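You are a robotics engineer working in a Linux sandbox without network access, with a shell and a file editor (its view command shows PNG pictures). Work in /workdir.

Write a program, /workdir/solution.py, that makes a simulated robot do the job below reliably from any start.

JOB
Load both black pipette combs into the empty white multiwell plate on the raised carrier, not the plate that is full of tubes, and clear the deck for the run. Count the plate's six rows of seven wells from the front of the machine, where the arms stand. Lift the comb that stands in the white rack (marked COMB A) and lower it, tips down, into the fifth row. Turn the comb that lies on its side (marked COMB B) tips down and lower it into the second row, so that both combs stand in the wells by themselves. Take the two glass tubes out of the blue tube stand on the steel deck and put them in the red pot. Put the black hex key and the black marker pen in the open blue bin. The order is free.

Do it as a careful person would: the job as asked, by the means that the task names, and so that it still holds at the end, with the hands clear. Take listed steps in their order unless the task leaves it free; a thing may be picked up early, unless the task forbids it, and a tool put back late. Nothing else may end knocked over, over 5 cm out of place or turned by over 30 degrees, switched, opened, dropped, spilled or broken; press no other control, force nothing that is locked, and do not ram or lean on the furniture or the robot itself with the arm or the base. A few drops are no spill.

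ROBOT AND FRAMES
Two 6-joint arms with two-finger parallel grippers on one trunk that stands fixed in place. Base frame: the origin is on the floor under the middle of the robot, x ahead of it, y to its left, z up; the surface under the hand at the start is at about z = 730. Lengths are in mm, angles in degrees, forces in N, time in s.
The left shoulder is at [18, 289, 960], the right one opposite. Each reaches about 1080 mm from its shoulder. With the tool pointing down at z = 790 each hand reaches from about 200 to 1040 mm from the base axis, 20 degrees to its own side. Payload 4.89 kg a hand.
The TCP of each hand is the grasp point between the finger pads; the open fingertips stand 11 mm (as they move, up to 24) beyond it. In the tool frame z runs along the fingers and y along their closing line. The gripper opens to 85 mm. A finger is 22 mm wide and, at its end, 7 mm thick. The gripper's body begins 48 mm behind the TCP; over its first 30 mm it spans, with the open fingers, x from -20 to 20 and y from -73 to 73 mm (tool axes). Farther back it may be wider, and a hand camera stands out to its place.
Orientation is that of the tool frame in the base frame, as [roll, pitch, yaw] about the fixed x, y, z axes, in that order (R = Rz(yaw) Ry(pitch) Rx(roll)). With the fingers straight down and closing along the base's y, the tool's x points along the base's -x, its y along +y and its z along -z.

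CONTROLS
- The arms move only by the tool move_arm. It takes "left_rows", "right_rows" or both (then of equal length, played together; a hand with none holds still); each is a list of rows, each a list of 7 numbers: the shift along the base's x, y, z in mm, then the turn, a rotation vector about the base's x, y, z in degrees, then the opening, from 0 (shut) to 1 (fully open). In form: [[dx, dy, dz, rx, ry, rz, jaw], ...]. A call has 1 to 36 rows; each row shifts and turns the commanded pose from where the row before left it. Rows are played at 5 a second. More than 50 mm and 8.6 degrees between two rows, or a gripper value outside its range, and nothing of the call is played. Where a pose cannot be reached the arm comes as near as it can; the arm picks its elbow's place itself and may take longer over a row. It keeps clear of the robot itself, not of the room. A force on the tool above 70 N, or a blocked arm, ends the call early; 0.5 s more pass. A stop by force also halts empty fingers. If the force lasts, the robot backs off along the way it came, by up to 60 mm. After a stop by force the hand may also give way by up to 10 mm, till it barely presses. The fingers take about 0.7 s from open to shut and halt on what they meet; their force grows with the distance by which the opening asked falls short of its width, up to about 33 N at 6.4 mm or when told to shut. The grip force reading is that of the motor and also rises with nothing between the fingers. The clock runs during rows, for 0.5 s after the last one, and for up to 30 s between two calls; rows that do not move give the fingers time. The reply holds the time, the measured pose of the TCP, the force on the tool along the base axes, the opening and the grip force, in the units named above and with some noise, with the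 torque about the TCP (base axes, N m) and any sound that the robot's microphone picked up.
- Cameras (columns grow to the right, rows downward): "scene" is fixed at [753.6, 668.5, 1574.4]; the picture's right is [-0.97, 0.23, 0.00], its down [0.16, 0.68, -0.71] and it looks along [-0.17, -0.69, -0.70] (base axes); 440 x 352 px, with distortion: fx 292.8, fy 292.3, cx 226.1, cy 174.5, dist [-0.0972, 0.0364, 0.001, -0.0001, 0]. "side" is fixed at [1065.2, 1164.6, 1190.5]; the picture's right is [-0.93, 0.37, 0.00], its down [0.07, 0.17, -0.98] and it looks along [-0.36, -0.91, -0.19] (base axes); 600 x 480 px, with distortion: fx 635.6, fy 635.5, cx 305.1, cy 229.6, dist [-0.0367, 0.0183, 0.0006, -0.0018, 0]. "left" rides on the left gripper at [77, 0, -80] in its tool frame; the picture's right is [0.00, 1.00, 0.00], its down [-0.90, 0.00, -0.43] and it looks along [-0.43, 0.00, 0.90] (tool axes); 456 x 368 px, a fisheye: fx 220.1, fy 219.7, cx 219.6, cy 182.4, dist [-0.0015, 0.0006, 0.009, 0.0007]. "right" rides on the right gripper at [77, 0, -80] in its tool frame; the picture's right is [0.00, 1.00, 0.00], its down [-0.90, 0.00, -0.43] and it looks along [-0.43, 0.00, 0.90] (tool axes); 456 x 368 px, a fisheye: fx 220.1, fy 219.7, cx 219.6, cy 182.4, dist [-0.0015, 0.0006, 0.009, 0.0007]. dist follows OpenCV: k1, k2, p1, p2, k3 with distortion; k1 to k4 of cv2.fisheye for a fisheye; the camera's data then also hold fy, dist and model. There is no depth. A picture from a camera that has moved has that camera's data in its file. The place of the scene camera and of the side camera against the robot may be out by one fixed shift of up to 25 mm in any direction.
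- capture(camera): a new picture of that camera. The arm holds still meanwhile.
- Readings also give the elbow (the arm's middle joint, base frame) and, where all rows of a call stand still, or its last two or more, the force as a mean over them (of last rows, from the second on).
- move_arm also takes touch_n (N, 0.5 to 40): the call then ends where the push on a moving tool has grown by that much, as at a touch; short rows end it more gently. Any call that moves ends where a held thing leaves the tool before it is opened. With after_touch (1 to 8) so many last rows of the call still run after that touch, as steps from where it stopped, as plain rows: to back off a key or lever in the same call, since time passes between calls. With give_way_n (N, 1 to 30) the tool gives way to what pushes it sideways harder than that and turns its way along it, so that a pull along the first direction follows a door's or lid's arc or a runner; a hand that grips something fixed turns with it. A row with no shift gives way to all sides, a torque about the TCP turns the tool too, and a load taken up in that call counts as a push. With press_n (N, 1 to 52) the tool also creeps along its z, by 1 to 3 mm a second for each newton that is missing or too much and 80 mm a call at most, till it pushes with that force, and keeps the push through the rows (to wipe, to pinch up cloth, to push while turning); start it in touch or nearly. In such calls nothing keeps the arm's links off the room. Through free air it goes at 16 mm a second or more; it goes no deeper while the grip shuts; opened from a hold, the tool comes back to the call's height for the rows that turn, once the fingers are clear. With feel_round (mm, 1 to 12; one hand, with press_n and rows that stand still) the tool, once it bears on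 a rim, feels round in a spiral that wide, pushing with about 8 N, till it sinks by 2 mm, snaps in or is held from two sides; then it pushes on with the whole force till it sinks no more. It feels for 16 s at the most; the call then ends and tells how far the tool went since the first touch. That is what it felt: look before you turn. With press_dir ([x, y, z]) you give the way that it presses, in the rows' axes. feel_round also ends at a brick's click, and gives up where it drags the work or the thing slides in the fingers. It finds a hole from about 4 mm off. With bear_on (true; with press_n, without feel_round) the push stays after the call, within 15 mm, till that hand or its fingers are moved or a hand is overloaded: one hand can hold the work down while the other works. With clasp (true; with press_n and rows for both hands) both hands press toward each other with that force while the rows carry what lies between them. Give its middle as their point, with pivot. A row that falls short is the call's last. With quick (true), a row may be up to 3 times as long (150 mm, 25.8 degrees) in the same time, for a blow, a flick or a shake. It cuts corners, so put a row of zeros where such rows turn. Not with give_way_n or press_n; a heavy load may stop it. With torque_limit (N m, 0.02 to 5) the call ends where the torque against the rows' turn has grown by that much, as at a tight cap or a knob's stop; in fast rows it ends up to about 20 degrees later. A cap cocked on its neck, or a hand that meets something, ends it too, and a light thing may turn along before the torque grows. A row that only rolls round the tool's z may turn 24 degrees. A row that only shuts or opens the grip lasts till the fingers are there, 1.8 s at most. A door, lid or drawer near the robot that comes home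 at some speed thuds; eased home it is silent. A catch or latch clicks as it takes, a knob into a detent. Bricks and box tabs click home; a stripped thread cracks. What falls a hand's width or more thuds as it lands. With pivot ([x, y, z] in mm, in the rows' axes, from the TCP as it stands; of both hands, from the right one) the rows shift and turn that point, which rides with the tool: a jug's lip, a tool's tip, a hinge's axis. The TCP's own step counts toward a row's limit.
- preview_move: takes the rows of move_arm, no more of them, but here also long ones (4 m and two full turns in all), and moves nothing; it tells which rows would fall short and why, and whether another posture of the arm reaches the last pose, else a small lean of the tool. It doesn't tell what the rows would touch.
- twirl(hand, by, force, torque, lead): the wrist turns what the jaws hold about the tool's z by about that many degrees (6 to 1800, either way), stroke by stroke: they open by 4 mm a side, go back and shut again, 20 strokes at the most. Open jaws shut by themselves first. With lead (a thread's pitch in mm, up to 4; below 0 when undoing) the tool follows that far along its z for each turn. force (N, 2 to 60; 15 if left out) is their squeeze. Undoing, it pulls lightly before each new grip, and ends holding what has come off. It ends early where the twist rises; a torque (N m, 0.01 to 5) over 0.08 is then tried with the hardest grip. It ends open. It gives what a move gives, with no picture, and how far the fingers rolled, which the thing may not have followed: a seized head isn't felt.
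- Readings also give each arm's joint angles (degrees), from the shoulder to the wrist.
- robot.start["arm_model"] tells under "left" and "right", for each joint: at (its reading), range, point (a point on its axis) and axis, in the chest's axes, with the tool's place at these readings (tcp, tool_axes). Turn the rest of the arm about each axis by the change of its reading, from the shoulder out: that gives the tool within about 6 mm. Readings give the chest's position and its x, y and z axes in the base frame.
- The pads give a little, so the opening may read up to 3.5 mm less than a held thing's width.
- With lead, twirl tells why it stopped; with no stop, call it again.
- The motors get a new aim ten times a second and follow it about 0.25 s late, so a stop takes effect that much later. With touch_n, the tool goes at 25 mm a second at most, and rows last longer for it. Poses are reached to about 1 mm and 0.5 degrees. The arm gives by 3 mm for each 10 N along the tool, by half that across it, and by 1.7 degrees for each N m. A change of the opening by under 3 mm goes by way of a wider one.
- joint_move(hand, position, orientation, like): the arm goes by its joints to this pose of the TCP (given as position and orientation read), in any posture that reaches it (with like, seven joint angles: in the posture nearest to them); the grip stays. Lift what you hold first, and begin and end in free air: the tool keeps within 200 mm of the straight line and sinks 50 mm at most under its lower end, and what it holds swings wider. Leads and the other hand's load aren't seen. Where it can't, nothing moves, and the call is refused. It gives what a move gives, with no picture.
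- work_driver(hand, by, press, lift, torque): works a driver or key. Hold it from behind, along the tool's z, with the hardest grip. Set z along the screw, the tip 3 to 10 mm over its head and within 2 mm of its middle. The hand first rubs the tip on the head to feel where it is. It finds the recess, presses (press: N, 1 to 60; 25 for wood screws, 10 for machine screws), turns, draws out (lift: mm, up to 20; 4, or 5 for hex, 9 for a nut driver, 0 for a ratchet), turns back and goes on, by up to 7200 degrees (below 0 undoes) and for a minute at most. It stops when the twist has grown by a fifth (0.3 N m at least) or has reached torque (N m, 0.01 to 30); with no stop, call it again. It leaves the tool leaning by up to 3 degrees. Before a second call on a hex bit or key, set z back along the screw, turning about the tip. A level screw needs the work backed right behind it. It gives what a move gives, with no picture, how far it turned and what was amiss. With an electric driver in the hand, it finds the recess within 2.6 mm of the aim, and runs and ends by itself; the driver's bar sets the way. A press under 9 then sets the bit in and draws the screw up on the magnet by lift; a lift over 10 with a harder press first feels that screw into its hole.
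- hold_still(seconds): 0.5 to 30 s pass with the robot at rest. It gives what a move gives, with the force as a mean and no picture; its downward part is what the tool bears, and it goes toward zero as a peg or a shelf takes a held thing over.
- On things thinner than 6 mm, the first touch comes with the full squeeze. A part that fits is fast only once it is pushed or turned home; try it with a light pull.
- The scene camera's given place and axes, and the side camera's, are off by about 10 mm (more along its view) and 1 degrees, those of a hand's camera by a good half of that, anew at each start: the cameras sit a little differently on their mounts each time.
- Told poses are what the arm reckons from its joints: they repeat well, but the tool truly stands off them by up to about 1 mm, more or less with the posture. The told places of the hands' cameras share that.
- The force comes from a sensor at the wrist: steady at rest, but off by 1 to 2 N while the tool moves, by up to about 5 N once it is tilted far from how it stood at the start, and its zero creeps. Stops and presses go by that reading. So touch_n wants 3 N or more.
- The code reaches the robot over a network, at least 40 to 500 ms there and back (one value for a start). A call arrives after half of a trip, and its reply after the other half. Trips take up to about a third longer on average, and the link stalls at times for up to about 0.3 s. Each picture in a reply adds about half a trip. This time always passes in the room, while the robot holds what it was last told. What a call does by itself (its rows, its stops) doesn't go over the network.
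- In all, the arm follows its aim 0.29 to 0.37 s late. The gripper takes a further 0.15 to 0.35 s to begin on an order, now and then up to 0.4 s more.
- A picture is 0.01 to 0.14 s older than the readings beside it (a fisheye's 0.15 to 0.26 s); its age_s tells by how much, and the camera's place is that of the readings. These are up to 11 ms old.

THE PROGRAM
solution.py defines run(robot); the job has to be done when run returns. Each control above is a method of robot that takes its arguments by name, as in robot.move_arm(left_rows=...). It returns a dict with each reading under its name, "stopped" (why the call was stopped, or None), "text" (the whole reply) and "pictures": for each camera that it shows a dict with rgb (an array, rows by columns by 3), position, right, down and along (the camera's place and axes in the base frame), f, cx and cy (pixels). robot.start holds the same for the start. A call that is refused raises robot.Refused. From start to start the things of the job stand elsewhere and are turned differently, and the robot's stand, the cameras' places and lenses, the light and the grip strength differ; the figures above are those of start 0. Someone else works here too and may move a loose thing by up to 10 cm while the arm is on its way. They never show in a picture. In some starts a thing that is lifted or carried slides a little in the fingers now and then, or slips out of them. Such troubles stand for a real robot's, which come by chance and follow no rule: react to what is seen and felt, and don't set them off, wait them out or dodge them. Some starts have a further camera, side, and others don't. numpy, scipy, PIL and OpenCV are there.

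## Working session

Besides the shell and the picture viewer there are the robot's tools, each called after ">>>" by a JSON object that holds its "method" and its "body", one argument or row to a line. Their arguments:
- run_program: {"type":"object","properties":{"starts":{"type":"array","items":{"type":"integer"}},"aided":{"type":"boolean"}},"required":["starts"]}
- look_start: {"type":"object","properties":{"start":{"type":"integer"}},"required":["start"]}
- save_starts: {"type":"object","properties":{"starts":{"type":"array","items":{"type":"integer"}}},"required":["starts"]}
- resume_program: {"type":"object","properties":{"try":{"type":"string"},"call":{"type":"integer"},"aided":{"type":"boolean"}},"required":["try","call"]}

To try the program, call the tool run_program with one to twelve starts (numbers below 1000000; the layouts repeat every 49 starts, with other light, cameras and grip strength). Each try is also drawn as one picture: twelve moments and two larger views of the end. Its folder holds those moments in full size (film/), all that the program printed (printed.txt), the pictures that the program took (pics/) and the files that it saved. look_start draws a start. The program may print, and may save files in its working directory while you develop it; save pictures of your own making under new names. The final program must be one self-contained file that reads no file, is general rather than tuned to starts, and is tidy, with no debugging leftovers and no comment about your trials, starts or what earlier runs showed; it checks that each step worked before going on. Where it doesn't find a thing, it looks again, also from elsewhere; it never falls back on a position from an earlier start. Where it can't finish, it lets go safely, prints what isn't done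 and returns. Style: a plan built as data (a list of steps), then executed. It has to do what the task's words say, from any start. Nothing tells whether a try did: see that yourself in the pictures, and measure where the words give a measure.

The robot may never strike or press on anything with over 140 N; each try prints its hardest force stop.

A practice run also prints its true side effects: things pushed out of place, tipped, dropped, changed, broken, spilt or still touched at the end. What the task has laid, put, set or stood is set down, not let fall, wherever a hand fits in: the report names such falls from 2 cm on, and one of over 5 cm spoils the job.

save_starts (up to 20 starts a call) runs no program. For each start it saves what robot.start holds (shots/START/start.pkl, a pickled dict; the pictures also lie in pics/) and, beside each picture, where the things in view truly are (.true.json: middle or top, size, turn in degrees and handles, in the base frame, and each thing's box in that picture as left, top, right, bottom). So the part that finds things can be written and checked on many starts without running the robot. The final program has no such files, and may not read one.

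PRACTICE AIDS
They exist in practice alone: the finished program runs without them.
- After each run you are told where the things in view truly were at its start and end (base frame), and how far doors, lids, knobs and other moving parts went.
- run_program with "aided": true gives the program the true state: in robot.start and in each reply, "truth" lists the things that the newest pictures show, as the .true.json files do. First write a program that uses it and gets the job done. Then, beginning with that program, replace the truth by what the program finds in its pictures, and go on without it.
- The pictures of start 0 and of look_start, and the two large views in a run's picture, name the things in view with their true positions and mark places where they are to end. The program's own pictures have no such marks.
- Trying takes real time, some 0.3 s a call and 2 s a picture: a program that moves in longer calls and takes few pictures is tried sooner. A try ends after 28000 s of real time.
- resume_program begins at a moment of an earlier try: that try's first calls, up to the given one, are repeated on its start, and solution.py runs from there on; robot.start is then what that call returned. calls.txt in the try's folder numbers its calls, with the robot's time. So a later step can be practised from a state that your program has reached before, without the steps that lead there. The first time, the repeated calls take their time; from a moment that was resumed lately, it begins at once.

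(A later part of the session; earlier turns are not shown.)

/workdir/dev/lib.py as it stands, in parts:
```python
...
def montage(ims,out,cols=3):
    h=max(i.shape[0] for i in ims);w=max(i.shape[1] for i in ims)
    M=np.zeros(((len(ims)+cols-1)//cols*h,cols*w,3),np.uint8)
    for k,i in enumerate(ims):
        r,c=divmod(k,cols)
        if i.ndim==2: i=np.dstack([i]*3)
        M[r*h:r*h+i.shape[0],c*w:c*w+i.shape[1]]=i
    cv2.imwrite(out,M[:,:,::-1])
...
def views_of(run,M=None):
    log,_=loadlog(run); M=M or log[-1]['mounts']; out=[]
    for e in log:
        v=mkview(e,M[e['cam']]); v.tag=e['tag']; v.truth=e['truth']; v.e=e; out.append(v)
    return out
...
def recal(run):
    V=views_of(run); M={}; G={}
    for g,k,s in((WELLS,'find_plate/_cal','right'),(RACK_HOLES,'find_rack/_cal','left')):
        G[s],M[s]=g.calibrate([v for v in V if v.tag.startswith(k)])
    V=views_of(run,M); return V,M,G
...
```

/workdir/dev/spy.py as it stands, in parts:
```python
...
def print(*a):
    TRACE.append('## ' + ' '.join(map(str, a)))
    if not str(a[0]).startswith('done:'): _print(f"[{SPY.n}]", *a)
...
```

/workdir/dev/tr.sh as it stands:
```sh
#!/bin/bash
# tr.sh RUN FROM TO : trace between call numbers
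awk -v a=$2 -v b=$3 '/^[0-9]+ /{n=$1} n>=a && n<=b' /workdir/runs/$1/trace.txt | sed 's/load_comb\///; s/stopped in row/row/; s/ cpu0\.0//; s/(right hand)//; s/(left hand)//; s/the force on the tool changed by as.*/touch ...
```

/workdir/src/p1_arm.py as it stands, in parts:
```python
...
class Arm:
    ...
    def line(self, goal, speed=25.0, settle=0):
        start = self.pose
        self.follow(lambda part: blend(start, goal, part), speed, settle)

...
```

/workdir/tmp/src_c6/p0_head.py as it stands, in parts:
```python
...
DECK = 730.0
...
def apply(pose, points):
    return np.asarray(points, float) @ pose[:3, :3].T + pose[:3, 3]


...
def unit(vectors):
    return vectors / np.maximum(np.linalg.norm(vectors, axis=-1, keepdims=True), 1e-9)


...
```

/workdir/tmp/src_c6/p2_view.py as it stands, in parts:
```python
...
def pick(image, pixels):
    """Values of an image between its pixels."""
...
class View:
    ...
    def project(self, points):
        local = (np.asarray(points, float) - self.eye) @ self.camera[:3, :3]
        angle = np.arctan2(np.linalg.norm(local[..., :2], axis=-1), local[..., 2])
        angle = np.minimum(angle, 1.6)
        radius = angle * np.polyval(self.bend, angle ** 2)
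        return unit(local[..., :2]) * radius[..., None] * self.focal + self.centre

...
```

>>> {"method": "run_program", "body": {
  "starts": [100,101,102,103,104,105],
  "aided": true
}}

```text
start 100: the program ran to its end; ended at 1086 s after 251 calls; force stops 0; side effects: none; picture: runs/027_start100/film.png
truly, at the start (base frame, mm): pipette comb middle [550.0, 340.0, 815.0], turned -90.0 degrees; left plate fifth row top [826.0, -183.0, 964.0], turned -90.0 degrees; pipette comb middle [815.0, 91.0, 751.0], turned -82.0 degrees; left plate second row top [735.0, -183.0, 964.0], turned -90.0 degrees; glass tube middle [550.0, -236.0, 788.0], turned -90.0 degrees; reject pot middle [426.0, -245.0, 773.0], turned -9.0 degrees; glass tube middle [550.0, -308.0, 788.0], turned -90.0 degrees; hex key middle [447.0, -59.0, 732.0], turned 1.0 degrees; parts bin middle [343.0, 179.0, 792.0], turned 130.0 degrees; marker pen middle [581.0, -41.0, 739.0], turned -35.0 degrees; glass tube middle [705.0, -350.0, 955.0], turned -90.0 degrees; glass tube middle [705.0, -378.0, 955.0], turned -90.0 degrees; glass tube middle [705.0, -407.0, 955.0], turned -90.0 degrees; glass tube middle [736.0, -350.0, 955.0], turned -90.0 degrees; multiwell plate middle [781.0, -183.0, 989.0], turned -90.0 degrees
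truly, at the end (base frame, mm): pipette comb middle [844.0, -183.0, 1043.0], turned -90.0 degrees; left plate fifth row top [827.0, -183.0, 964.0], turned -90.0 degrees; pipette comb middle [798.0, 102.0, 751.0], turned -75.0 degrees; left plate second row top [736.0, -183.0, 964.0], turned -90.0 degrees; glass tube middle [550.0, -236.0, 788.0], turned -90.0 degrees; reject pot middle [426.0, -245.0, 773.0], turned -9.0 degrees; glass tube middle [550.0, -308.0, 788.0], turned -90.0 degrees; hex key middle [447.0, -59.0, 732.0], turned 1.0 degrees; parts bin middle [343.0, 179.0, 792.0], turned 130.0 degrees; marker pen middle [581.0, -41.0, 739.0], turned -35.0 degrees; spray bottle trigger middle [536.0, 802.0, 955.0], turned to -0.0 degrees (shut 0.0, open 20.0); glass tube middle [705.0, -520.0, 955.0], turned -90.0 degrees
truly, parts that move: spray bottle trigger turns from 0 (shut) to 20 (open) degrees: -0 at the start, -0 to -0 on the way, -0 at the end; plate carrier turns from 0 (shut) to 180 (open) degrees: 0 at the start, 0 to 0 on the way, -0 at the end; black feed screw turns from 0 (shut) to 360 (open) degrees: -0 at the start, -0 to -0 on the way, -0 at the end; digital scale tare button slides from 0 (shut) to 2 (open) mm: -0 at the start, -0 to -0 on the way, -0 at the end
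drop after {'comb A': 390, 'comb B': 471}
dropped comb A at [743.0, 130.0, 1162.0] -> [([841.0, 213.0, 761.0], -62.0, 99), ([814.0, 91.0, 751.0], -82.0, 90)]
[60] comb A into the fifth row: the comb A slipped out of the fingers
[71] comb A into the fifth row: the fingers met something on the way
[79] comb A into the fifth row: the fingers met something on the way
[87] comb A into the fifth row: the fingers met something on the way
[95] comb A into the fifth row: the fingers met something on the way
[103] comb A into the fifth row: the fingers met something on the way
[111] comb A into the fifth row: the fingers met something on the way
[119] comb A into the fifth row: the fingers met something on the way
[127] comb B into the second row: the fingers met something on the way
[135] comb B into the second row: the fingers met something on the way
[143] comb B into the second row: the fingers met something on the way
[151] comb B into the second row: the fingers met something on the way
[159] comb B into the second row: the fingers met something on the way
[167] comb B into the second row: the fingers met something on the way
[175] comb B into the second row: the fingers met something on the way
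[183] comb B into the second row: the fingers met something on the way
[191] comb A still in its row: the fingers met something on the way
[199] comb A still in its row: the fingers met something on the way
[207] comb A still in its row: the fingers met something on the way
[222] comb A still in its row: no way to take comb A as it lies
[224] comb A still in its row: no way to take comb A as it lies
[226] comb A still in its row: no way to take comb A as it lies
[250] not done: comb A into the fifth row; comb B into the second row

start 101: the program ran to its end; ended at 2890 s after 385 calls; force stops 0; side effects: wipe was pushed out of place; picture: runs/027_start101/film.png
truly, at the start (base frame, mm): pipette comb middle [650.0, 290.0, 815.0], turned -90.0 degrees; left plate fifth row top [926.0, -233.0, 964.0], turned -90.0 degrees; pipette comb middle [915.0, 41.0, 751.0], turned -82.0 degrees; left plate second row top [835.0, -233.0, 964.0], turned -90.0 degrees; glass tube middle [650.0, -286.0, 788.0], turned -90.0 degrees; reject pot middle [456.0, -597.0, 773.0], turned -160.0 degrees; glass tube middle [650.0, -358.0, 788.0], turned -90.0 degrees; hex key middle [570.0, -209.0, 732.0], turned 21.0 degrees; parts bin middle [454.0, 127.0, 792.0], turned 29.0 degrees; marker pen middle [391.0, -179.0, 739.0], turned 154.0 degrees; glass tube middle [805.0, -400.0, 955.0], turned -90.0 degrees; glass tube middle [805.0, -428.0, 955.0], turned -90.0 degrees; glass tube middle [805.0, -457.0, 955.0], turned -90.0 degrees; glass tube middle [835.0, -400.0, 955.0], turned -90.0 degrees; glass tube middle [805.0, -485.0, 955.0], turned -90.0 degrees; glass tube middle [836.0, -429.0, 955.0], turned -90.0 degrees
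truly, at the end (base frame, mm): pipette comb middle [671.0, 318.0, 795.0], turned -13.0 degrees; pipette comb middle [818.0, -233.0, 1043.0], turned 90.0 degrees; left plate second row top [835.0, -233.0, 964.0], turned -90.0 degrees; glass tube middle [650.0, -286.0, 788.0], turned -90.0 degrees; reject pot middle [456.0, -597.0, 773.0], turned -160.0 degrees; glass tube middle [650.0, -358.0, 788.0], turned -90.0 degrees; hex key middle [570.0, -209.0, 732.0], turned 21.0 degrees; parts bin middle [454.0, 127.0, 792.0], turned 29.0 degrees; marker pen middle [391.0, -179.0, 739.0], turned 154.0 degrees; spray bottle trigger middle [636.0, 752.0, 955.0], turned to -0.0 degrees (shut 0.0, open 20.0)
truly, parts that move: spray bottle trigger turns from 0 (shut) to 20 (open) degrees: -0 at the start, -0 to -0 on the way, -0 at the end; plate carrier turns from 0 (shut) to 180 (open) degrees: 0 at the start, 0 to 0 on the way, 0 at the end; digital scale tare button slides from 0 (shut) to 2 (open) mm: -0 at the start, -0 to -0 on the way, -0 at the end; black feed screw turns from 0 (shut) to 360 (open) degrees: -0 at the start, -0 to -0 on the way, -0 at the end; lift column slides from 0 (shut) to 120 (open) mm: -0 at the start, -0 to -0 on the way, -0 at the end
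drop after {'comb A': 573, 'comb B': 507}
dropped comb A at [912.0, -86.0, 1204.0] -> [([671.0, 318.0, 795.0], -13.0, 86), ([911.0, 10.0, 751.0], -79.0, 90)]
[59] comb A into the fifth row: the comb A slipped out of the fingers
[122] comb A into the fifth row: the comb A is nowhere to be seen
[186] comb A into the fifth row: the comb A is nowhere to be seen
dropped comb B at [841.0, -110.0, 1214.0] -> [([671.0, 318.0, 795.0], -13.0, 86), ([850.0, 35.0, 751.0], -17.0, 86)]
[208] comb B into the second row: the comb B slipped out of the fingers
[314] comb A still in its row: the comb A is nowhere to be seen
[382] comb A still in its row: the comb A is nowhere to be seen
[383] not done: comb A into the fifth row; comb A still in its row

start 102: the program ran to its end; ended at 1827 s after 299 calls; force stops 0; side effects: wipe was pushed out of place; picture: runs/027_start102/film.png
truly, at the start (base frame, mm): pipette comb middle [650.0, 340.0, 815.0], turned -90.0 degrees; left plate fifth row top [926.0, -183.0, 964.0], turned -90.0 degrees; pipette comb middle [915.0, 91.0, 751.0], turned -82.0 degrees; left plate second row top [836.0, -183.0, 964.0], turned -90.0 degrees; glass tube middle [650.0, -236.0, 788.0], turned -90.0 degrees; reject pot middle [410.0, -397.0, 773.0], turned -19.0 degrees; glass tube middle [650.0, -308.0, 788.0], turned -90.0 degrees; hex key middle [584.0, -115.0, 732.0], turned -92.0 degrees; parts bin middle [463.0, 163.0, 792.0], turned -2.0 degrees; marker pen middle [406.0, -114.0, 739.0], turned -65.0 degrees; glass tube middle [805.0, -350.0, 955.0], turned -90.0 degrees; glass tube middle [805.0, -378.0, 955.0], turned -90.0 degrees; glass tube middle [805.0, -407.0, 955.0], turned -90.0 degrees; glass tube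 middle [805.0, -435.0, 955.0], turned -90.0 degrees; glass tube middle [805.0, -463.0, 955.0], turned -90.0 degrees; glass tube middle [805.0, -492.0, 955.0], turned -90.0 degrees
truly, at the end (base frame, mm): pipette comb middle [944.0, -183.0, 1043.0], turned -89.0 degrees; left plate fifth row top [929.0, -184.0, 970.0], turned -89.0 degrees; pipette comb middle [864.0, -185.0, 1046.0], turned -89.0 degrees; left plate second row top [838.0, -186.0, 970.0], turned -89.0 degrees; glass tube middle [650.0, -236.0, 788.0], turned -90.0 degrees; reject pot middle [410.0, -397.0, 773.0], turned -19.0 degrees; glass tube middle [650.0, -308.0, 788.0], turned -90.0 degrees; hex key middle [595.0, -152.0, 732.0], turned -122.0 degrees; parts bin middle [450.0, 165.0, 792.0], turned -8.0 degrees; marker pen middle [393.0, -121.0, 738.0], turned -62.0 degrees; spray bottle trigger middle [636.0, 803.0, 955.0], turned to -0.0 degrees (shut 0.0, open 20.0)
truly, parts that move: plate carrier turns from 0 (shut) to 180 (open) degrees: 0 at the start, 0 to 0 on the way, -0 at the end; spray bottle trigger turns from 0 (shut) to 20 (open) degrees: -0 at the start, -0 to -0 on the way, -0 at the end; digital scale tare button slides from 0 (shut) to 2 (open) mm: -0 at the start, -0 to -0 on the way, -0 at the end; black feed screw turns from 0 (shut) to 360 (open) degrees: -0 at the start, -0 to -0 on the way, -0 at the end; lift column slides from 0 (shut) to 120 (open) mm: -0 at the start, -0 to -0 on the way, -0 at the end
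drop after {'comb A': 468, 'comb B': 836}
dropped comb A at [874.0, 55.0, 1175.0] -> [([759.0, 80.0, 752.0], -71.0, 90), ([915.0, 88.0, 751.0], -88.0, 90)]
[61] comb A into the fifth row: the comb A slipped out of the fingers
dropped comb B at [840.0, -182.0, 1130.0] -> [([944.0, -183.0, 1043.0], -90.0, 7), ([865.0, -182.0, 1046.0], -90.0, 19)]
[140] comb B into the second row: the comb B slipped out of the fingers
[179] comb B into the second row: the right arm fell short
[180] comb B into the second row: the right arm fell short
[217] comb B into the second row: the right arm fell short
[218] comb B into the second row: the right arm fell short
[255] comb B into the second row: the right arm fell short
[256] comb B into the second row: the right arm fell short
[293] comb B into the second row: the right arm fell short
[294] comb A still in its row: the right arm fell short
[297] not done: comb B into the second row

start 103: the program ran to its end; ended at 436 s after 126 calls; force stops 0; side effects: none; picture: runs/027_start103/film.png
truly, at the start (base frame, mm): pipette comb middle [650.0, 340.0, 815.0], turned -90.0 degrees; left plate fifth row top [926.0, -183.0, 964.0], turned -90.0 degrees; pipette comb middle [915.0, 91.0, 751.0], turned -82.0 degrees; left plate second row top [836.0, -183.0, 964.0], turned -90.0 degrees; glass tube middle [650.0, -236.0, 788.0], turned -90.0 degrees; reject pot middle [408.0, -401.0, 773.0], turned 69.0 degrees; glass tube middle [650.0, -308.0, 788.0], turned -90.0 degrees; hex key middle [541.0, -37.0, 732.0], turned -32.0 degrees; parts bin middle [457.0, 181.0, 792.0], turned -60.0 degrees; marker pen middle [403.0, -123.0, 739.0], turned 49.0 degrees; glass tube middle [805.0, -350.0, 955.0],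 turned -90.0 degrees; glass tube middle [805.0, -378.0, 955.0], turned -90.0 degrees; glass tube middle [805.0, -407.0, 955.0], turned -90.0 degrees
truly, at the end (base frame, mm): pipette comb middle [944.0, -183.0, 1043.0], turned -90.0 degrees; pipette comb middle [853.0, -183.0, 1043.0], turned -90.0 degrees; left plate second row top [836.0, -183.0, 964.0], turned -90.0 degrees; glass tube middle [650.0, -236.0, 788.0], turned -90.0 degrees; reject pot middle [408.0, -401.0, 773.0], turned 69.0 degrees; glass tube middle [650.0, -308.0, 788.0], turned -90.0 degrees; hex key middle [541.0, -37.0, 732.0], turned -32.0 degrees; parts bin middle [457.0, 181.0, 792.0], turned -60.0 degrees; marker pen middle [403.0, -123.0, 739.0], turned 49.0 degrees; spray bottle trigger middle [636.0, 803.0, 955.0], turned to -0.0 degrees (shut 0.0, open 20.0)
truly, parts that move: spray bottle trigger turns from 0 (shut) to 20 (open) degrees: -0 at the start, -0 to -0 on the way, -0 at the end; plate carrier turns from 0 (shut) to 180 (open) degrees: 0 at the start, 0 to 0 on the way, -0 at the end; black feed screw turns from 0 (shut) to 360 (open) degrees: -0 at the start, -0 to -0 on the way, -0 at the end; digital scale tare button slides from 0 (shut) to 2 (open) mm: -0 at the start, -0 to -0 on the way, -0 at the end
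drop after {'comb A': 136, 'comb B': 799}
dropped comb A at [651.0, 340.0, 1074.0] -> [([650.0, 340.0, 815.0], -90.0, 5), ([915.0, 91.0, 751.0], -82.0, 90)]
[59] comb A into the fifth row: the comb A slipped out of the fingers
dropped comb B at [838.0, -182.0, 1141.0] -> [([944.0, -183.0, 1043.0], -90.0, 7), ([853.0, -183.0, 1043.0], -90.0, 7)]
[117] comb B into the second row: the comb B slipped out of the fingers
[124] the job is done

start 104: the program ran to its end; ended at 460 s after 149 calls; force stops 0; side effects: comb a was dropped, not set down; comb b was dropped, not set down; picture: runs/027_start104/film.png
truly, at the start (base frame, mm): pipette comb middle [550.0, 390.0, 815.0], turned -90.0 degrees; left plate fifth row top [826.0, -133.0, 964.0], turned -90.0 degrees; pipette comb middle [815.0, 141.0, 751.0], turned -82.0 degrees; left plate second row top [735.0, -133.0, 964.0], turned -90.0 degrees; glass tube middle [550.0, -186.0, 788.0], turned -90.0 degrees; reject pot middle [299.0, -264.0, 773.0], turned -13.0 degrees; glass tube middle [550.0, -258.0, 788.0], turned -90.0 degrees; hex key middle [583.0, 11.0, 732.0], turned 31.0 degrees; parts bin middle [336.0, 197.0, 792.0], turned 99.0 degrees; marker pen middle [294.0, -115.0, 739.0], turned 59.0 degrees; glass tube middle [705.0, -328.0, 955.0], turned -90.0 degrees; glass tube middle [705.0, -300.0, 955.0], turned -90.0 degrees; glass tube middle [705.0, -357.0, 955.0], turned -90.0 degrees; glass tube middle [705.0, -385.0, 955.0], turned -90.0 degrees; glass tube middle [705.0, -414.0, 955.0], turned -90.0 degrees; glass tube middle [736.0, -329.0, 955.0], turned -90.0 degrees
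truly, at the end (base frame, mm): pipette comb middle [844.0, -133.0, 1043.0], turned -90.0 degrees; pipette comb middle [767.0, 452.0, 751.0], turned -92.0 degrees; left plate second row top [736.0, -133.0, 964.0], turned -90.0 degrees; glass tube middle [550.0, -186.0, 788.0], turned -90.0 degrees; reject pot middle [299.0, -264.0, 773.0], turned -13.0 degrees; glass tube middle [550.0, -258.0, 788.0], turned -90.0 degrees; hex key middle [583.0, 11.0, 732.0], turned 31.0 degrees; parts bin middle [336.0, 197.0, 792.0], turned 99.0 degrees; marker pen middle [294.0, -115.0, 739.0], turned 59.0 degrees; spray bottle trigger middle [536.0, 852.0, 955.0], turned to -0.0 degrees (shut 0.0, open 20.0)
truly, parts that move: plate carrier turns from 0 (shut) to 180 (open) degrees: 0 at the start, 0 to 0 on the way, -0 at the end; spray bottle trigger turns from 0 (shut) to 20 (open) degrees: -0 at the start, -0 to -0 on the way, -0 at the end; black feed screw turns from 0 (shut) to 360 (open) degrees: -0 at the start, -0 to -0 on the way, -0 at the end; digital scale tare button slides from 0 (shut) to 2 (open) mm: -0 at the start, -0 to -0 on the way, -0 at the end
drop after {'comb A': 815, 'comb B': 496}
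dropped comb A at [842.0, -134.0, 1254.0] -> [([844.0, -133.0, 1043.0], -90.0, 7), ([815.0, 141.0, 751.0], -82.0, 90)]
[61] comb A into the fifth row: the comb A slipped out of the fingers
dropped comb B at [730.0, 148.0, 1244.0] -> [([844.0, -133.0, 1043.0], -90.0, 7), ([770.0, 451.0, 751.0], -92.0, 90)]
[85] comb B into the second row: the comb B slipped out of the fingers
[93] comb B into the second row: the fingers met something on the way
[101] comb B into the second row: the fingers met something on the way
[109] comb B into the second row: the fingers met something on the way
[117] comb B into the second row: the fingers met something on the way
[125] comb B into the second row: the fingers met something on the way
[133] comb B into the second row: the fingers met something on the way
[141] comb B into the second row: the fingers met something on the way
[147] not done: comb B into the second row

start 105: the program ran to its end; ended at 2589 s after 374 calls; force stops 0; side effects: none; picture: runs/027_start105/film.png
truly, at the start (base frame, mm): pipette comb middle [550.0, 340.0, 815.0], turned -90.0 degrees; left plate fifth row top [826.0, -183.0, 964.0], turned -90.0 degrees; pipette comb middle [815.0, 91.0, 751.0], turned -82.0 degrees; left plate second row top [736.0, -183.0, 964.0], turned -90.0 degrees; glass tube middle [550.0, -236.0, 788.0], turned -90.0 degrees; reject pot middle [438.0, -305.0, 773.0], turned -30.0 degrees; glass tube middle [550.0, -308.0, 788.0], turned -90.0 degrees; hex key middle [553.0, -75.0, 732.0], turned 42.0 degrees; parts bin middle [346.0, 113.0, 792.0], turned -83.0 degrees; marker pen middle [320.0, -164.0, 739.0], turned -21.0 degrees; glass tube middle [705.0, -350.0, 955.0], turned -90.0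 degrees; glass tube middle [705.0, -378.0, 955.0], turned -90.0 degrees; glass tube middle [705.0, -407.0, 955.0], turned -90.0 degrees; glass tube middle [736.0, -350.0, 955.0], turned -90.0 degrees; glass tube middle [705.0, -435.0, 955.0], turned -90.0 degrees; glass tube middle [736.0, -378.0, 955.0], turned -90.0 degrees
truly, at the end (base frame, mm): pipette comb middle [938.0, -242.0, 751.0], turned -166.0 degrees; left plate fifth row top [827.0, -183.0, 964.0], turned -90.0 degrees; pipette comb middle [753.0, -183.0, 1043.0], turned -90.0 degrees; left plate second row top [736.0, -183.0, 964.0], turned -90.0 degrees; glass tube middle [550.0, -236.0, 788.0], turned -90.0 degrees; reject pot middle [438.0, -305.0, 773.0], turned -30.0 degrees; glass tube middle [550.0, -308.0, 788.0], turned -90.0 degrees; hex key middle [553.0, -75.0, 732.0], turned 42.0 degrees; parts bin middle [346.0, 113.0, 792.0], turned -83.0 degrees; marker pen middle [320.0, -164.0, 739.0], turned -21.0 degrees; spray bottle trigger middle [536.0, 803.0, 955.0], turned to -0.0 degrees (shut 0.0, open 20.0); glass tube middle [705.0, -520.0, 955.0], turned -90.0 degrees
truly, parts that move: spray bottle trigger turns from 0 (shut) to 20 (open) degrees: -0 at the start, -0 to -0 on the way, -0 at the end; plate carrier turns from 0 (shut) to 180 (open) degrees: 0 at the start, 0 to 0 on the way, -0 at the end; black feed screw turns from 0 (shut) to 360 (open) degrees: -0 at the start, -0 to -0 on the way, -0 at the end; digital scale tare button slides from 0 (shut) to 2 (open) mm: -0 at the start, -0 to -0 on the way, -0 at the end
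drop after {'comb A': 782, 'comb B': 528}
dropped comb A at [843.0, -184.0, 1253.0] -> [([881.0, -143.0, 1018.0], -96.0, 103), ([815.0, 91.0, 751.0], -82.0, 90)]
[60] comb A into the fifth row: the comb A slipped out of the fingers
[129] comb A into the fifth row: the comb A is nowhere to be seen
[180] comb A into the fifth row: the comb A is nowhere to be seen
[200] comb B into the second row: the comb B slipped out of the fingers
dropped comb B at [776.0, 126.0, 1117.0] -> [([881.0, -143.0, 1018.0], -96.0, 103), ([862.0, 181.0, 751.0], -62.0, 90)]
[224] comb B into the second row: the comb B slipped out of the fingers
[317] comb A still in its row: the comb A is nowhere to be seen
[371] comb A still in its row: the comb A is nowhere to be seen
[372] not done: comb A into the fifth row; comb A still in its row
```

```bash
cd /workdir; ls runs | tail -8; dev/tr.sh 027_start100 56 80 180 | grep -v accept
```

```text
026_start67
026_start68
027_start100
027_start101
027_start102
027_start103
027_start104
027_start105
56 t195 r attempt/take_standing/carry/_dropping n14 -> [551.2 340.7 1002.8] F[-2.2 0.3 -4.5] T[-0.01 -0.23 -0.13] gap24.8 g24.6
57 PIC23 right attempt/seat/measure_held_comb
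      measure_held_comb: [534.7 342.5 827.6] yaw0.4 z[0.025 0.009 1.0] ERR[-0.3 1.3 -0.2] tyaw-89.0 tilt2/1.5 dyaw-0.6 H[-1.3 0.9 0.1] cpu2.4
58 t200 r attempt/seat/travel/_dropping n5 -> [551.1 339.8 1072.2] F[-2.1 0.3 -4.0] T[-0.04 -0.21 -0.12] gap24.8 g24.5
59 t204 r attempt/seat/travel/_dropping n12 -> [742.1 130.1 1161.7] F[-2.4 0.8 0.3] T[-0.06 -0.24 -0.18] gap45.2 g0.0 heard=thud thud
60 t206 r attempt/seat/travel/_dropping n4 -> [742.6 130.0 1161.7] F[-2.6 0.7 0.0] T[-0.02 -0.25 -0.17] gap0.0 g20.4
      note: comb A None
## comb A into the fifth row: the comb A slipped out of the fingers
61 t214 r attempt/locate/use/park/travel/_dropping n35 -> [319.6 -600.2 1179.2] F[0.4 0.4 -0.4] T[-0.05 0.07 -0.02] gap0.0 g20.0
62 t221 l attempt/locate/look_at/travel/_dropping n27 -> [721.1 136.9 1018.7] F[0.9 0.2 0.6] T[-0.02 0.12 0.0] gap85.2 g0.0
63 PIC24 left attempt/locate/look_at
      spot: comb A 0.34 cpu8.3
      spot: comb A 0.29 cpu11.3
      in_rack: comb A 0.22 [601.6 339.6 735.3] yaw0.5 z[0.073 0.001 0.997] ERR[-223.5 126.7 53.9] tyaw-62.0 tilt99/4.2 dyaw-27.5 H[-264.7 100.8 128.7] cpu2.0
      across_rack: comb A 0.27 [535.2 304.1 801.0] yaw2.5 z[0.986 -0.002 -0.166] ERR[-224.8 91.0 36.5] tyaw-62.0 tilt99/99.5 dyaw-28.0 H[-217.0 65.0 49.0] cpu5.5
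      note: comb A [778.1 163.1 761.0] yaw107.1 z[0.867 0.499 0.0] ERR[6.9 -9.8 -10.0] tyaw-62.0 tilt99/90.0 dyaw1.9 H[6.4 -6.1 -0.5]
64 t252 l attempt/locate/look_closely/look_at/travel/_dropping n8 -> [853.6 202.9 961.6] F[0.6 -0.2 -1.0] T[0.02 0.06 0.0] gap85.2 g0.1
65 PIC25 left attempt/locate/look_closely/look_at
      note: comb A [770.5 175.9 770.6] yaw-153.8 z[0.885 0.464 -0.037] ERR[0.5 0.1 -3.4] tyaw-62.0 tilt99/92.1 dyaw-0.3 H[0.9 1.6 4.0]
66 t285 l attempt/take_lying/slide_comb/approach/travel/_dropping n10 -> [796.0 220.7 880.5] F[0.6 0.1 -0.1] T[0.0 0.1 0.01] gap21.2 g0.0
67 PIC26 left attempt/take_lying/slide_comb/approach
      note: comb A [770.2 176.4 780.0] yaw-128.0 z[0.88 0.463 -0.103] ERR[-0.7 -0.2 0.7] tyaw-62.0 tilt99/95.9 dyaw0.0 H[-0.7 0.8 4.1]
68 t288 l attempt/take_lying/slide_comb/approach/travel/_dropping n5 -> [799.2 229.4 885.4] F[0.9 -1.0 0.3] T[0.16 0.12 -0.04] gap21.2 g0.0
69 PIC27 left attempt/take_lying/slide_comb/approach
      note: comb A [770.0 177.0 782.0] yaw-129.6 z[0.881 0.456 -0.125] ERR[-0.9 -0.3 1.1] tyaw-62.0 tilt99/97.2 dyaw-0.2 H[-1.1 0.2 3.2]
70 t291 l attempt/take_lying/slide_comb/close_in/line/_dropping n5 -> [796.0 225.2 835.9] F[1.5 -0.6 0.5] T[0.09 0.21 -0.02] gap21.2 g0.0
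71 t294 l attempt/take_lying/slide_comb/close_in/feel/_dropping n10 -> [792.1 222.0 794.3] F[2.5 -1.1 1.0] T[0.19 0.18 -0.04] gap20.5 g0.1 STOP row 10 : touch
## comb A into the fifth row: the fingers met something on the way
72 t296 l attempt/recover/grip/stay/_dropping n3 -> [792.2 222.4 794.9] F[3.0 0.1 0.9] T[0.1 0.21 0.01] gap29.2 g0.1
73 t299 l attempt/recover/line/_dropping n9 -> [800.3 231.4 883.4] F[1.2 -0.8 0.3] T[0.12 0.17 -0.04] gap28.5 g0.0
74 t302 l attempt/locate/look_closely/look_at/travel/_dropping n10 -> [845.9 212.3 972.3] F[0.7 -0.6 -0.8] T[0.09 0.11 -0.02] gap28.5 g0.1
75 PIC28 left attempt/locate/look_closely/look_at
      note: comb A [771.9 175.9 782.8] yaw-129.0 z[0.864 0.484 -0.138] ERR[-0.4 -0.3 0.8] tyaw-60.0 tilt99/98.0 dyaw-0.3 H[-0.6 -0.2 2.1]
76 t327 l attempt/take_lying/slide_comb/approach/travel/_dropping n10 -> [805.8 226.9 886.6] F[1.5 -0.3 -0.1] T[0.06 0.22 -0.03] gap21.5 g0.0
77 PIC29 left attempt/take_lying/slide_comb/approach
      note: comb A [771.5 175.6 782.3] yaw-127.6 z[0.865 0.485 -0.13] ERR[-0.8 -0.4 0.9] tyaw-60.0 tilt99/97.5 dyaw-0.3 H[-0.9 -0.2 2.8]
78 t330 l attempt/take_lying/slide_comb/close_in/line/_dropping n5 -> [799.3 223.9 837.4] F[-0.4 -0.3 -0.2] T[0.05 -0.04 -0.02] gap21.5 g0.0
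79 t333 l attempt/take_lying/slide_comb/close_in/feel/_dropping n11 -> [794.1 221.8 795.2] F[2.6 0.3 0.3] T[0.05 0.23 -0.02] gap20.8 g0.0 STOP row 11 : touch
## comb A into the fifth row: the fingers met something on the way
80 t335 l attempt/recover/grip/stay/_dropping n3 -> [794.1 221.8 795.4] F[1.0 0.1 -0.1] T[0.04 0.14 0.0] gap29.2 g0.2
```

```bash
cd /workdir && dev/tr.sh 027_start104 82 95 180 | grep -v accept
```

```text
82 t276 l attempt/take_lying/carry/_dropping n36 -> [757.6 136.7 993.6] F[-1.6 -1.0 -4.3] T[0.04 0.09 -0.07] gap24.8 g33.0
83 PIC29 left attempt/seat/measure_held_comb
      measure_held_comb: [750.1 133.6 850.1] yaw23.1 z[0.03 0.016 0.999] ERR[-0.3 0.8 0.3] tyaw-67.0 tilt1/2.0 dyaw0.1 H[0.5 0.3 0.5] cpu2.4
84 t283 l attempt/seat/travel/_dropping n15 -> [729.5 148.1 1243.8] F[-1.8 -0.4 0.0] T[0.04 0.03 -0.19] gap45.2 g0.0 heard=thud
85 t285 l attempt/seat/travel/_dropping n4 -> [729.5 148.1 1243.8] F[-1.8 -0.9 -0.6] T[0.08 -0.05 -0.11] gap0.0 g26.2
      note: comb B None
## comb B into the second row: the comb B slipped out of the fingers
86 t290 l attempt/locate/look_at/travel/_dropping n17 -> [719.8 156.2 1019.1] F[0.1 -1.3 -0.1] T[0.19 0.0 0.0] gap0.0 g26.6
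87 PIC30 left attempt/locate/look_at
      spot: comb A 0.56 cpu6.6
      spot: comb A 0.39 cpu8.8
      in_rack: comb B 0.23 [598.3 389.8 737.6] yaw0.1 z[0.151 -0.0 0.989] ERR[-149.7 -61.2 64.6] tyaw-92.0 tilt90/8.7 dyaw2.1 H[-193.3 -59.2 128.5] cpu1.7
      across_rack: comb B 0.32 [621.5 377.7 771.6] yaw-0.2 z[-0.096 -0.01 0.995] ERR[-146.2 -74.1 101.7] tyaw-92.0 tilt90/5.5 dyaw1.9 H[-204.4 -72.8 167.5] cpu4.8
      note: comb B [689.2 455.0 761.0] yaw126.1 z[1.0 -0.03 -0.0] ERR[-0.3 1.6 0.0] tyaw-92.0 tilt90/90.0 dyaw0.3 H[0.2 1.8 -0.5]
88 t316 l attempt/locate/look_closely/look_at/travel/_dropping n12 -> [775.6 452.9 961.1] F[-0.7 -0.5 -0.1] T[0.09 -0.13 0.01] gap0.0 g27.1
89 PIC31 left attempt/locate/look_closely/look_at
      note: comb B [688.8 453.8 761.0] yaw136.9 z[0.999 -0.033 -0.0] ERR[-0.8 0.1 0.0] tyaw-92.0 tilt90/90.0 dyaw0.1 H[-0.3 0.2 -0.5]
90 t322 l attempt/take_lying/slide_comb/approach/travel/_dropping n7 -> [728.5 452.4 871.7] F[0.1 -1.1 0.1] T[0.16 0.0 -0.01] gap22.0 g0.1
91 PIC32 left attempt/take_lying/slide_comb/approach
      note: comb B [689.5 453.6 761.0] yaw141.9 z[0.999 -0.034 -0.0] ERR[-0.0 -0.1 0.0] tyaw-92.0 tilt90/90.0 dyaw0.1 H[0.4 -0.1 -0.5]
92 t324 l attempt/take_lying/slide_comb/close_in/line/_dropping n5 -> [727.8 451.9 821.7] F[0.1 -1.3 0.3] T[0.17 -0.03 0.01] gap22.0 g0.1
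93 t327 l attempt/take_lying/slide_comb/close_in/feel/_dropping n10 -> [728.9 452.2 783.4] F[-0.1 -1.0 2.1] T[0.13 -0.08 -0.03] gap21.6 g0.0 STOP row 10 : touch
## comb B into the second row: the fingers met something on the way
94 t329 l attempt/recover/grip/stay/_dropping n3 -> [728.9 452.2 783.4] F[-0.3 -0.6 0.3] T[0.1 -0.06 -0.02] gap29.6 g0.1
95 t332 l attempt/recover/line/_dropping n9 -> [728.2 452.2 873.3] F[0.2 -1.1 -1.6] T[0.15 0.01 -0.01] gap29.6 g0.2
```

```bash
cd /workdir && dev/tr.sh 027_start102 136 186 175 | grep -v "accept\|spot:\|in_rack\|across_rack" | sed 's/\/_dropping//; s/attempt\///; s/ T\[[^]]*\]//'
```

```text
136 t524 l seat/line n6 -> [839.4 -182.9 1168.4] F[1.5 -0.4 -3.2] gap24.9 g27.4
137 PIC41 left seat/measure_held_comb
      measure_held_comb: [836.1 -182.2 1021.6] yaw-0.3 z[-0.011 -0.003 1.0] ERR[0.2 0.6 -2.8] tyaw-90.0 tilt0/0.6 dyaw-0.3 H[0.1 0.4 -2.3] cpu2.4
138 t529 l seat/line n5 -> [840.4 -182.7 1168.1] F[1.9 -0.4 -2.8] gap24.9 g26.4
139 t533 l seat/feel n16 -> [840.1 -182.4 1130.5] F[1.4 -0.4 1.9] gap45.2 g0.2
140 t535 l seat/feel n4 -> [840.1 -182.4 1130.4] F[1.2 0.0 1.6] gap0.0 g22.0
      note: comb B None
## comb B into the second row: the comb B slipped out of the fingers
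141 t544 l stands_in_row/use/park/travel n36 -> [397.5 635.2 1208.4] F[0.8 0.0 -0.4] gap0.0 g21.2
142 t546 l stands_in_row/use/park/travel n5 -> [320.5 599.9 1179.1] F[0.0 0.3 0.2] gap0.0 g22.3
143 t553 r stands_in_row/look_at/travel n27 -> [827.0 -185.0 1207.6] F[0.7 -0.2 -1.9] gap45.2 g0.1
144 PIC42 right stands_in_row/look_at
      standing: comb B 0.57 [831.4 -181.8 971.3] yaw-0.1 z[0.304 -0.001 0.953] ERR[0.3 0.1 -1.1] tyaw-90.0 tilt19/17.7 dyaw-0.1 H[-0.4 0.1 -1.3] cpu0.4
      standing: comb B 0.22 [836.9 -183.9 963.9] yaw-179.9 z[-0.119 -0.005 0.993] ERR[-47.6 -2.3 -3.4] tyaw-90.0 tilt19/6.8 dyaw0.1 H[-86.1 -2.6 -0.1] cpu0.3
145 t558 r stands_in_row/look_at/travel n10 -> [818.5 -173.3 1208.0] F[0.6 0.3 -1.9] gap45.2 g0.0
146 PIC43 right stands_in_row/look_at
      standing: comb B 0.56 [831.3 -181.9 971.2] yaw0.0 z[0.306 -0.001 0.952] ERR[0.4 0.0 -1.2] tyaw-90.0 tilt19/17.8 dyaw-0.0 H[-0.2 -0.1 -1.5] cpu0.4
      standing: comb B 0.20 [837.3 -182.1 963.5] yaw179.6 z[-0.137 0.0 0.991] ERR[-48.6 -0.1 -4.1] tyaw-90.0 tilt19/7.9 dyaw-0.4 H[-88.2 -0.0 -1.1] cpu0.3
147 t563 r stands_in_row/look_at/travel n15 -> [826.4 -198.9 1206.8] F[0.4 0.7 -1.8] gap45.2 g0.0
148 PIC44 right stands_in_row/look_at
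      standing: comb B 0.57 [830.7 -182.1 971.5] yaw-0.0 z[0.303 -0.001 0.953] ERR[-0.4 -0.2 -0.8] tyaw-90.0 tilt19/17.6 dyaw-0.0 H[-1.2 -0.2 -1.1] cpu0.4
      standing: comb B 0.23 [837.1 -181.9 964.4] yaw179.8 z[-0.127 0.003 0.992] ERR[-48.0 0.4 -3.1] tyaw-90.0 tilt19/7.3 dyaw-0.2 H[-87.0 0.6 0.1] cpu0.3
149 t568 r locate/look_at/travel n10 -> [817.1 -191.2 1076.8] F[0.4 0.1 -0.4] gap45.2 g0.0
150 PIC45 right locate/look_at
151 t579 r locate/look_at/travel n6 -> [773.1 -130.8 1077.2] F[0.7 -0.2 -1.2] gap45.2 g0.0
152 PIC46 right locate/look_at
153 t595 r locate/look_at/travel n8 -> [645.8 -136.6 1018.3] F[0.6 0.0 -0.7] gap45.2 g0.1
154 PIC47 right locate/look_at
155 t617 r locate/use/park/travel n23 -> [320.2 -600.0 1180.6] F[0.2 0.4 -0.9] gap45.2 g0.0
156 t624 l locate/look_at/travel n30 -> [809.7 126.9 1009.3] F[0.0 0.3 0.7] gap0.0 g21.2
157 PIC48 left locate/look_at
158 t652 l locate/use/park/travel n28 -> [319.7 600.3 1180.1] F[0.4 -0.3 0.6] gap0.0 g21.6
159 t656 r locate/look_at/travel n16 -> [625.0 -449.3 1018.3] F[0.2 0.2 -0.7] gap45.2 g0.0
160 PIC49 right locate/look_at
161 t673 r locate/use/park/travel n14 -> [319.7 -600.4 1180.5] F[0.5 -0.1 -0.8] gap45.2 g0.1
162 t679 l locate/look_at/travel n25 -> [666.1 156.3 1018.0] F[0.0 0.3 0.2] gap0.0 g21.8
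163 PIC50 left locate/look_at
164 t712 l locate/use/park/travel n23 -> [320.4 599.9 1180.4] F[0.1 0.0 0.2] gap0.0 g21.5
165 t718 r locate/look_at/travel n20 -> [438.2 -138.5 1019.0] F[0.2 0.0 -0.8] gap45.2 g0.1
166 PIC51 right locate/look_at
167 t739 r locate/look_at/travel n12 -> [434.2 -430.0 1018.9] F[0.0 0.5 -1.3] gap45.2 g0.1
168 PIC52 right locate/look_at
169 t759 r locate/use/park/travel n9 -> [320.3 -599.2 1179.6] F[0.4 0.1 -1.4] gap45.2 g0.1
170 t765 l locate/look_at/travel n20 -> [456.9 157.8 1018.6] F[0.4 0.1 -0.5] gap0.0 g22.0
171 PIC53 left locate/look_at
172 t789 l locate/look_at/travel n16 -> [865.4 380.7 1019.0] F[-0.3 -0.1 -0.3] gap0.0 g21.4
173 PIC54 left locate/look_at
174 t812 l locate/look_at/travel n10 -> [655.2 401.0 1018.7] F[0.1 0.0 -0.3] gap0.0 g21.8
175 PIC55 left locate/look_at
176 t838 l locate/look_at/travel n9 -> [454.9 419.6 1018.7] F[0.9 -0.6 -0.5] gap0.0 g22.0
177 PIC56 left locate/look_at
178 t857 l locate/use/park/travel n10 -> [319.8 600.1 1180.5] F[0.5 -0.2 -0.8] gap0.0 g22.1
179 t865 r locate/look_at/travel n28 -> [845.7 -232.6 1092.1] F[-3.4 -47.3 23.9] gap48.7 g5.5
## comb B into the second row: the right arm fell short
180 t869 r stands_in_row/look_at/travel n14 -> [824.5 -164.8 1193.5] F[0.1 0.6 -2.6] gap44.7 g0.0
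## comb B into the second row: the right arm fell short
181 t871 r stands_in_row/look_at/travel n5 -> [826.7 -184.6 1208.2] F[0.3 0.6 -2.2] gap44.7 g0.1
182 PIC57 right stands_in_row/look_at
      standing: comb B 0.56 [830.4 -182.3 971.4] yaw0.0 z[0.312 -0.002 0.95] ERR[0.0 0.5 -1.3] tyaw-90.0 tilt19/18.2 dyaw-0.0 H[-0.2 0.4 -0.8] cpu0.4
      standing: comb B 0.23 [837.0 -183.9 964.1] yaw-179.9 z[-0.117 -0.005 0.993] ERR[-47.3 -1.4 -3.1] tyaw-90.0 tilt19/6.7 dyaw0.1 H[-85.7 -1.7 1.2] cpu0.3
183 t876 r stands_in_row/look_at/travel n10 -> [818.9 -173.1 1206.7] F[0.5 0.2 -2.2] gap44.7 g0.0
184 PIC58 right stands_in_row/look_at
      standing: comb B 0.56 [830.8 -182.2 971.1] yaw0.0 z[0.313 -0.002 0.95] ERR[0.5 0.6 -1.6] tyaw-90.0 tilt19/18.2 dyaw-0.0 H[0.3 0.5 -1.1] cpu0.5
      standing: comb B 0.21 [837.1 -182.4 963.9] yaw179.6 z[-0.135 0.001 0.991] ERR[-48.7 0.8 -3.7] tyaw-90.0 tilt19/7.7 dyaw-0.4 H[-88.2 0.9 0.4] cpu0.3
185 t882 r stands_in_row/look_at/travel n15 -> [826.5 -199.9 1207.3] F[0.2 0.4 -2.2] gap44.7 g0.2
186 PIC59 right stands_in_row/look_at
      standing: comb B 0.58 [830.3 -182.4 971.4] yaw-0.0 z[0.316 -0.001 0.949] ERR[0.2 0.5 -1.3] tyaw-90.0 tilt19/18.4 dyaw-0.1 H[0.2 0.4 -0.9] cpu0.4
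      standing: comb B 0.23 [836.9 -181.9 964.1] yaw179.9 z[-0.118 0.001 0.993] ERR[-47.6 1.2 -3.1] tyaw-90.0 tilt19/6.8 dyaw-0.1 H[-86.0 1.2 1.2] cpu0.3
```

```bash
cd /workdir && python3 - <<'E'
import sys; sys.path.insert(0,'dev')
from lib import *
ims=[]
for run,ks in (('027_start102',None),('027_start105',[24]),('027_start101',[24]),('027_start100',[25])):
    V=views_of(run)
    if ks is None: ks=[i for i,v in enumerate(V) if v.e['call'] in range(140,147)][:2]
    for k in ks: ims.append(V[k].rgb.astype(np.uint8)); print(run,k,V[k].tag,V[k].eye)
V=views_of('027_start101')
k=min(range(25,50),key=lambda i:np.linalg.norm(V[i].eye[:2]-[671,318])); ims.append(V[k].rgb.astype(np.uint8)); print(k,V[k].eye)
montage(ims,'tmp/a.png',3)
E
```

```text
027_start102 42 attempt/load_comb/stands_in_row/look_at [ 747.45 -213.66 1263.8 ]
027_start102 43 attempt/load_comb/stands_in_row/look_at [ 769.59 -239.16 1267.83]
027_start105 24 attempt/load_comb/stands_in_row/look_at [ 722.26 -211.47 1270.15]
027_start101 24 attempt/load_comb/locate/look_at [ 733.81 -157.32 1126.06]
027_start100 25 attempt/load_comb/locate/look_closely/look_at [ 783.05  223.22 1035.99]
45 [ 636.11  315.38 1090.61]
```

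View /workdir/tmp/a.png

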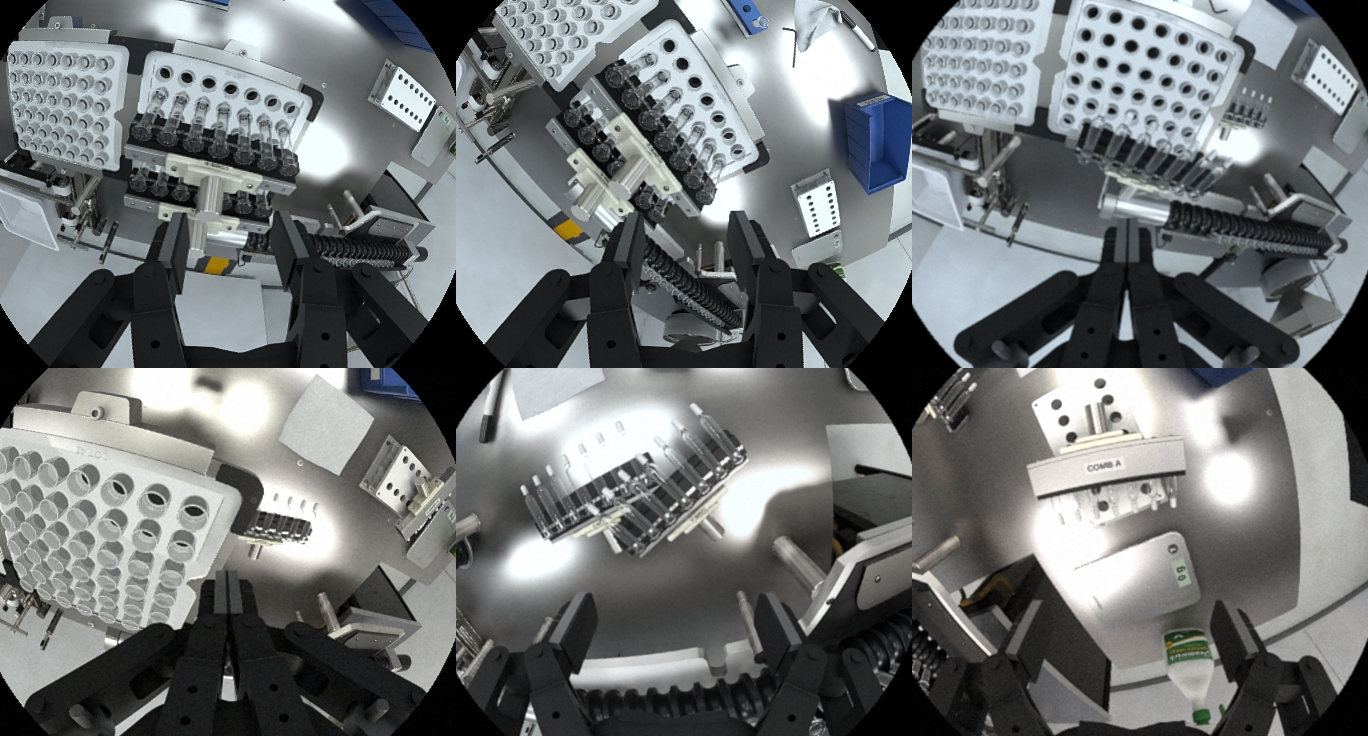

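```bash
cd /workdir && python3 - <<'E'
import sys; sys.path.insert(0,'dev')
from lib import *
ims=[]
for run in ('026_start60','026_start62','026_start66','027_start101','026_start64','026_start68'):
    V=views_of(run); P=V[-1].e['plate'].copy(); P[2,3]=DECK
    vs=[v for v in V if ('survey' in v.tag or 'find_rack' in v.tag)]
    a=np.arange(-620,300,2.); b=np.arange(-380,900,2.); A,B=np.meshgrid(a,b,indexing='ij'); G=apply(P,np.dstack([A,B,A*0]))
    best=np.full(A.shape,-1.); im=np.zeros(A.shape+(3,))
    for v in vs:
        w=unit(v.eye-G)[...,2]*(pick(v.field,v.project(G))>0); m=w>best
        im[m]=pick(v.rgb,v.project(G))[m]; best=np.maximum(best,w)
    im=np.ascontiguousarray(im[::-1,::-1].astype(np.uint8))
    for x in range(-600,300,100): r=int((a[-1]-x)/2); cv2.line(im,(0,r),(999,r),(0,200,0),1); cv2.putText(im,str(x),(0,r),0,.4,(255,255,0),1)
    for y in range(-300,900,100): c=int((b[-1]-y)/2); cv2.line(im,(c,0),(c,999),(0,200,0),1); cv2.putText(im,str(y),(c,10),0,.4,(255,255,0),1)
    ims.append(im)
montage(ims,'tmp/a.png',2)
E
```

```text
(no output)
```

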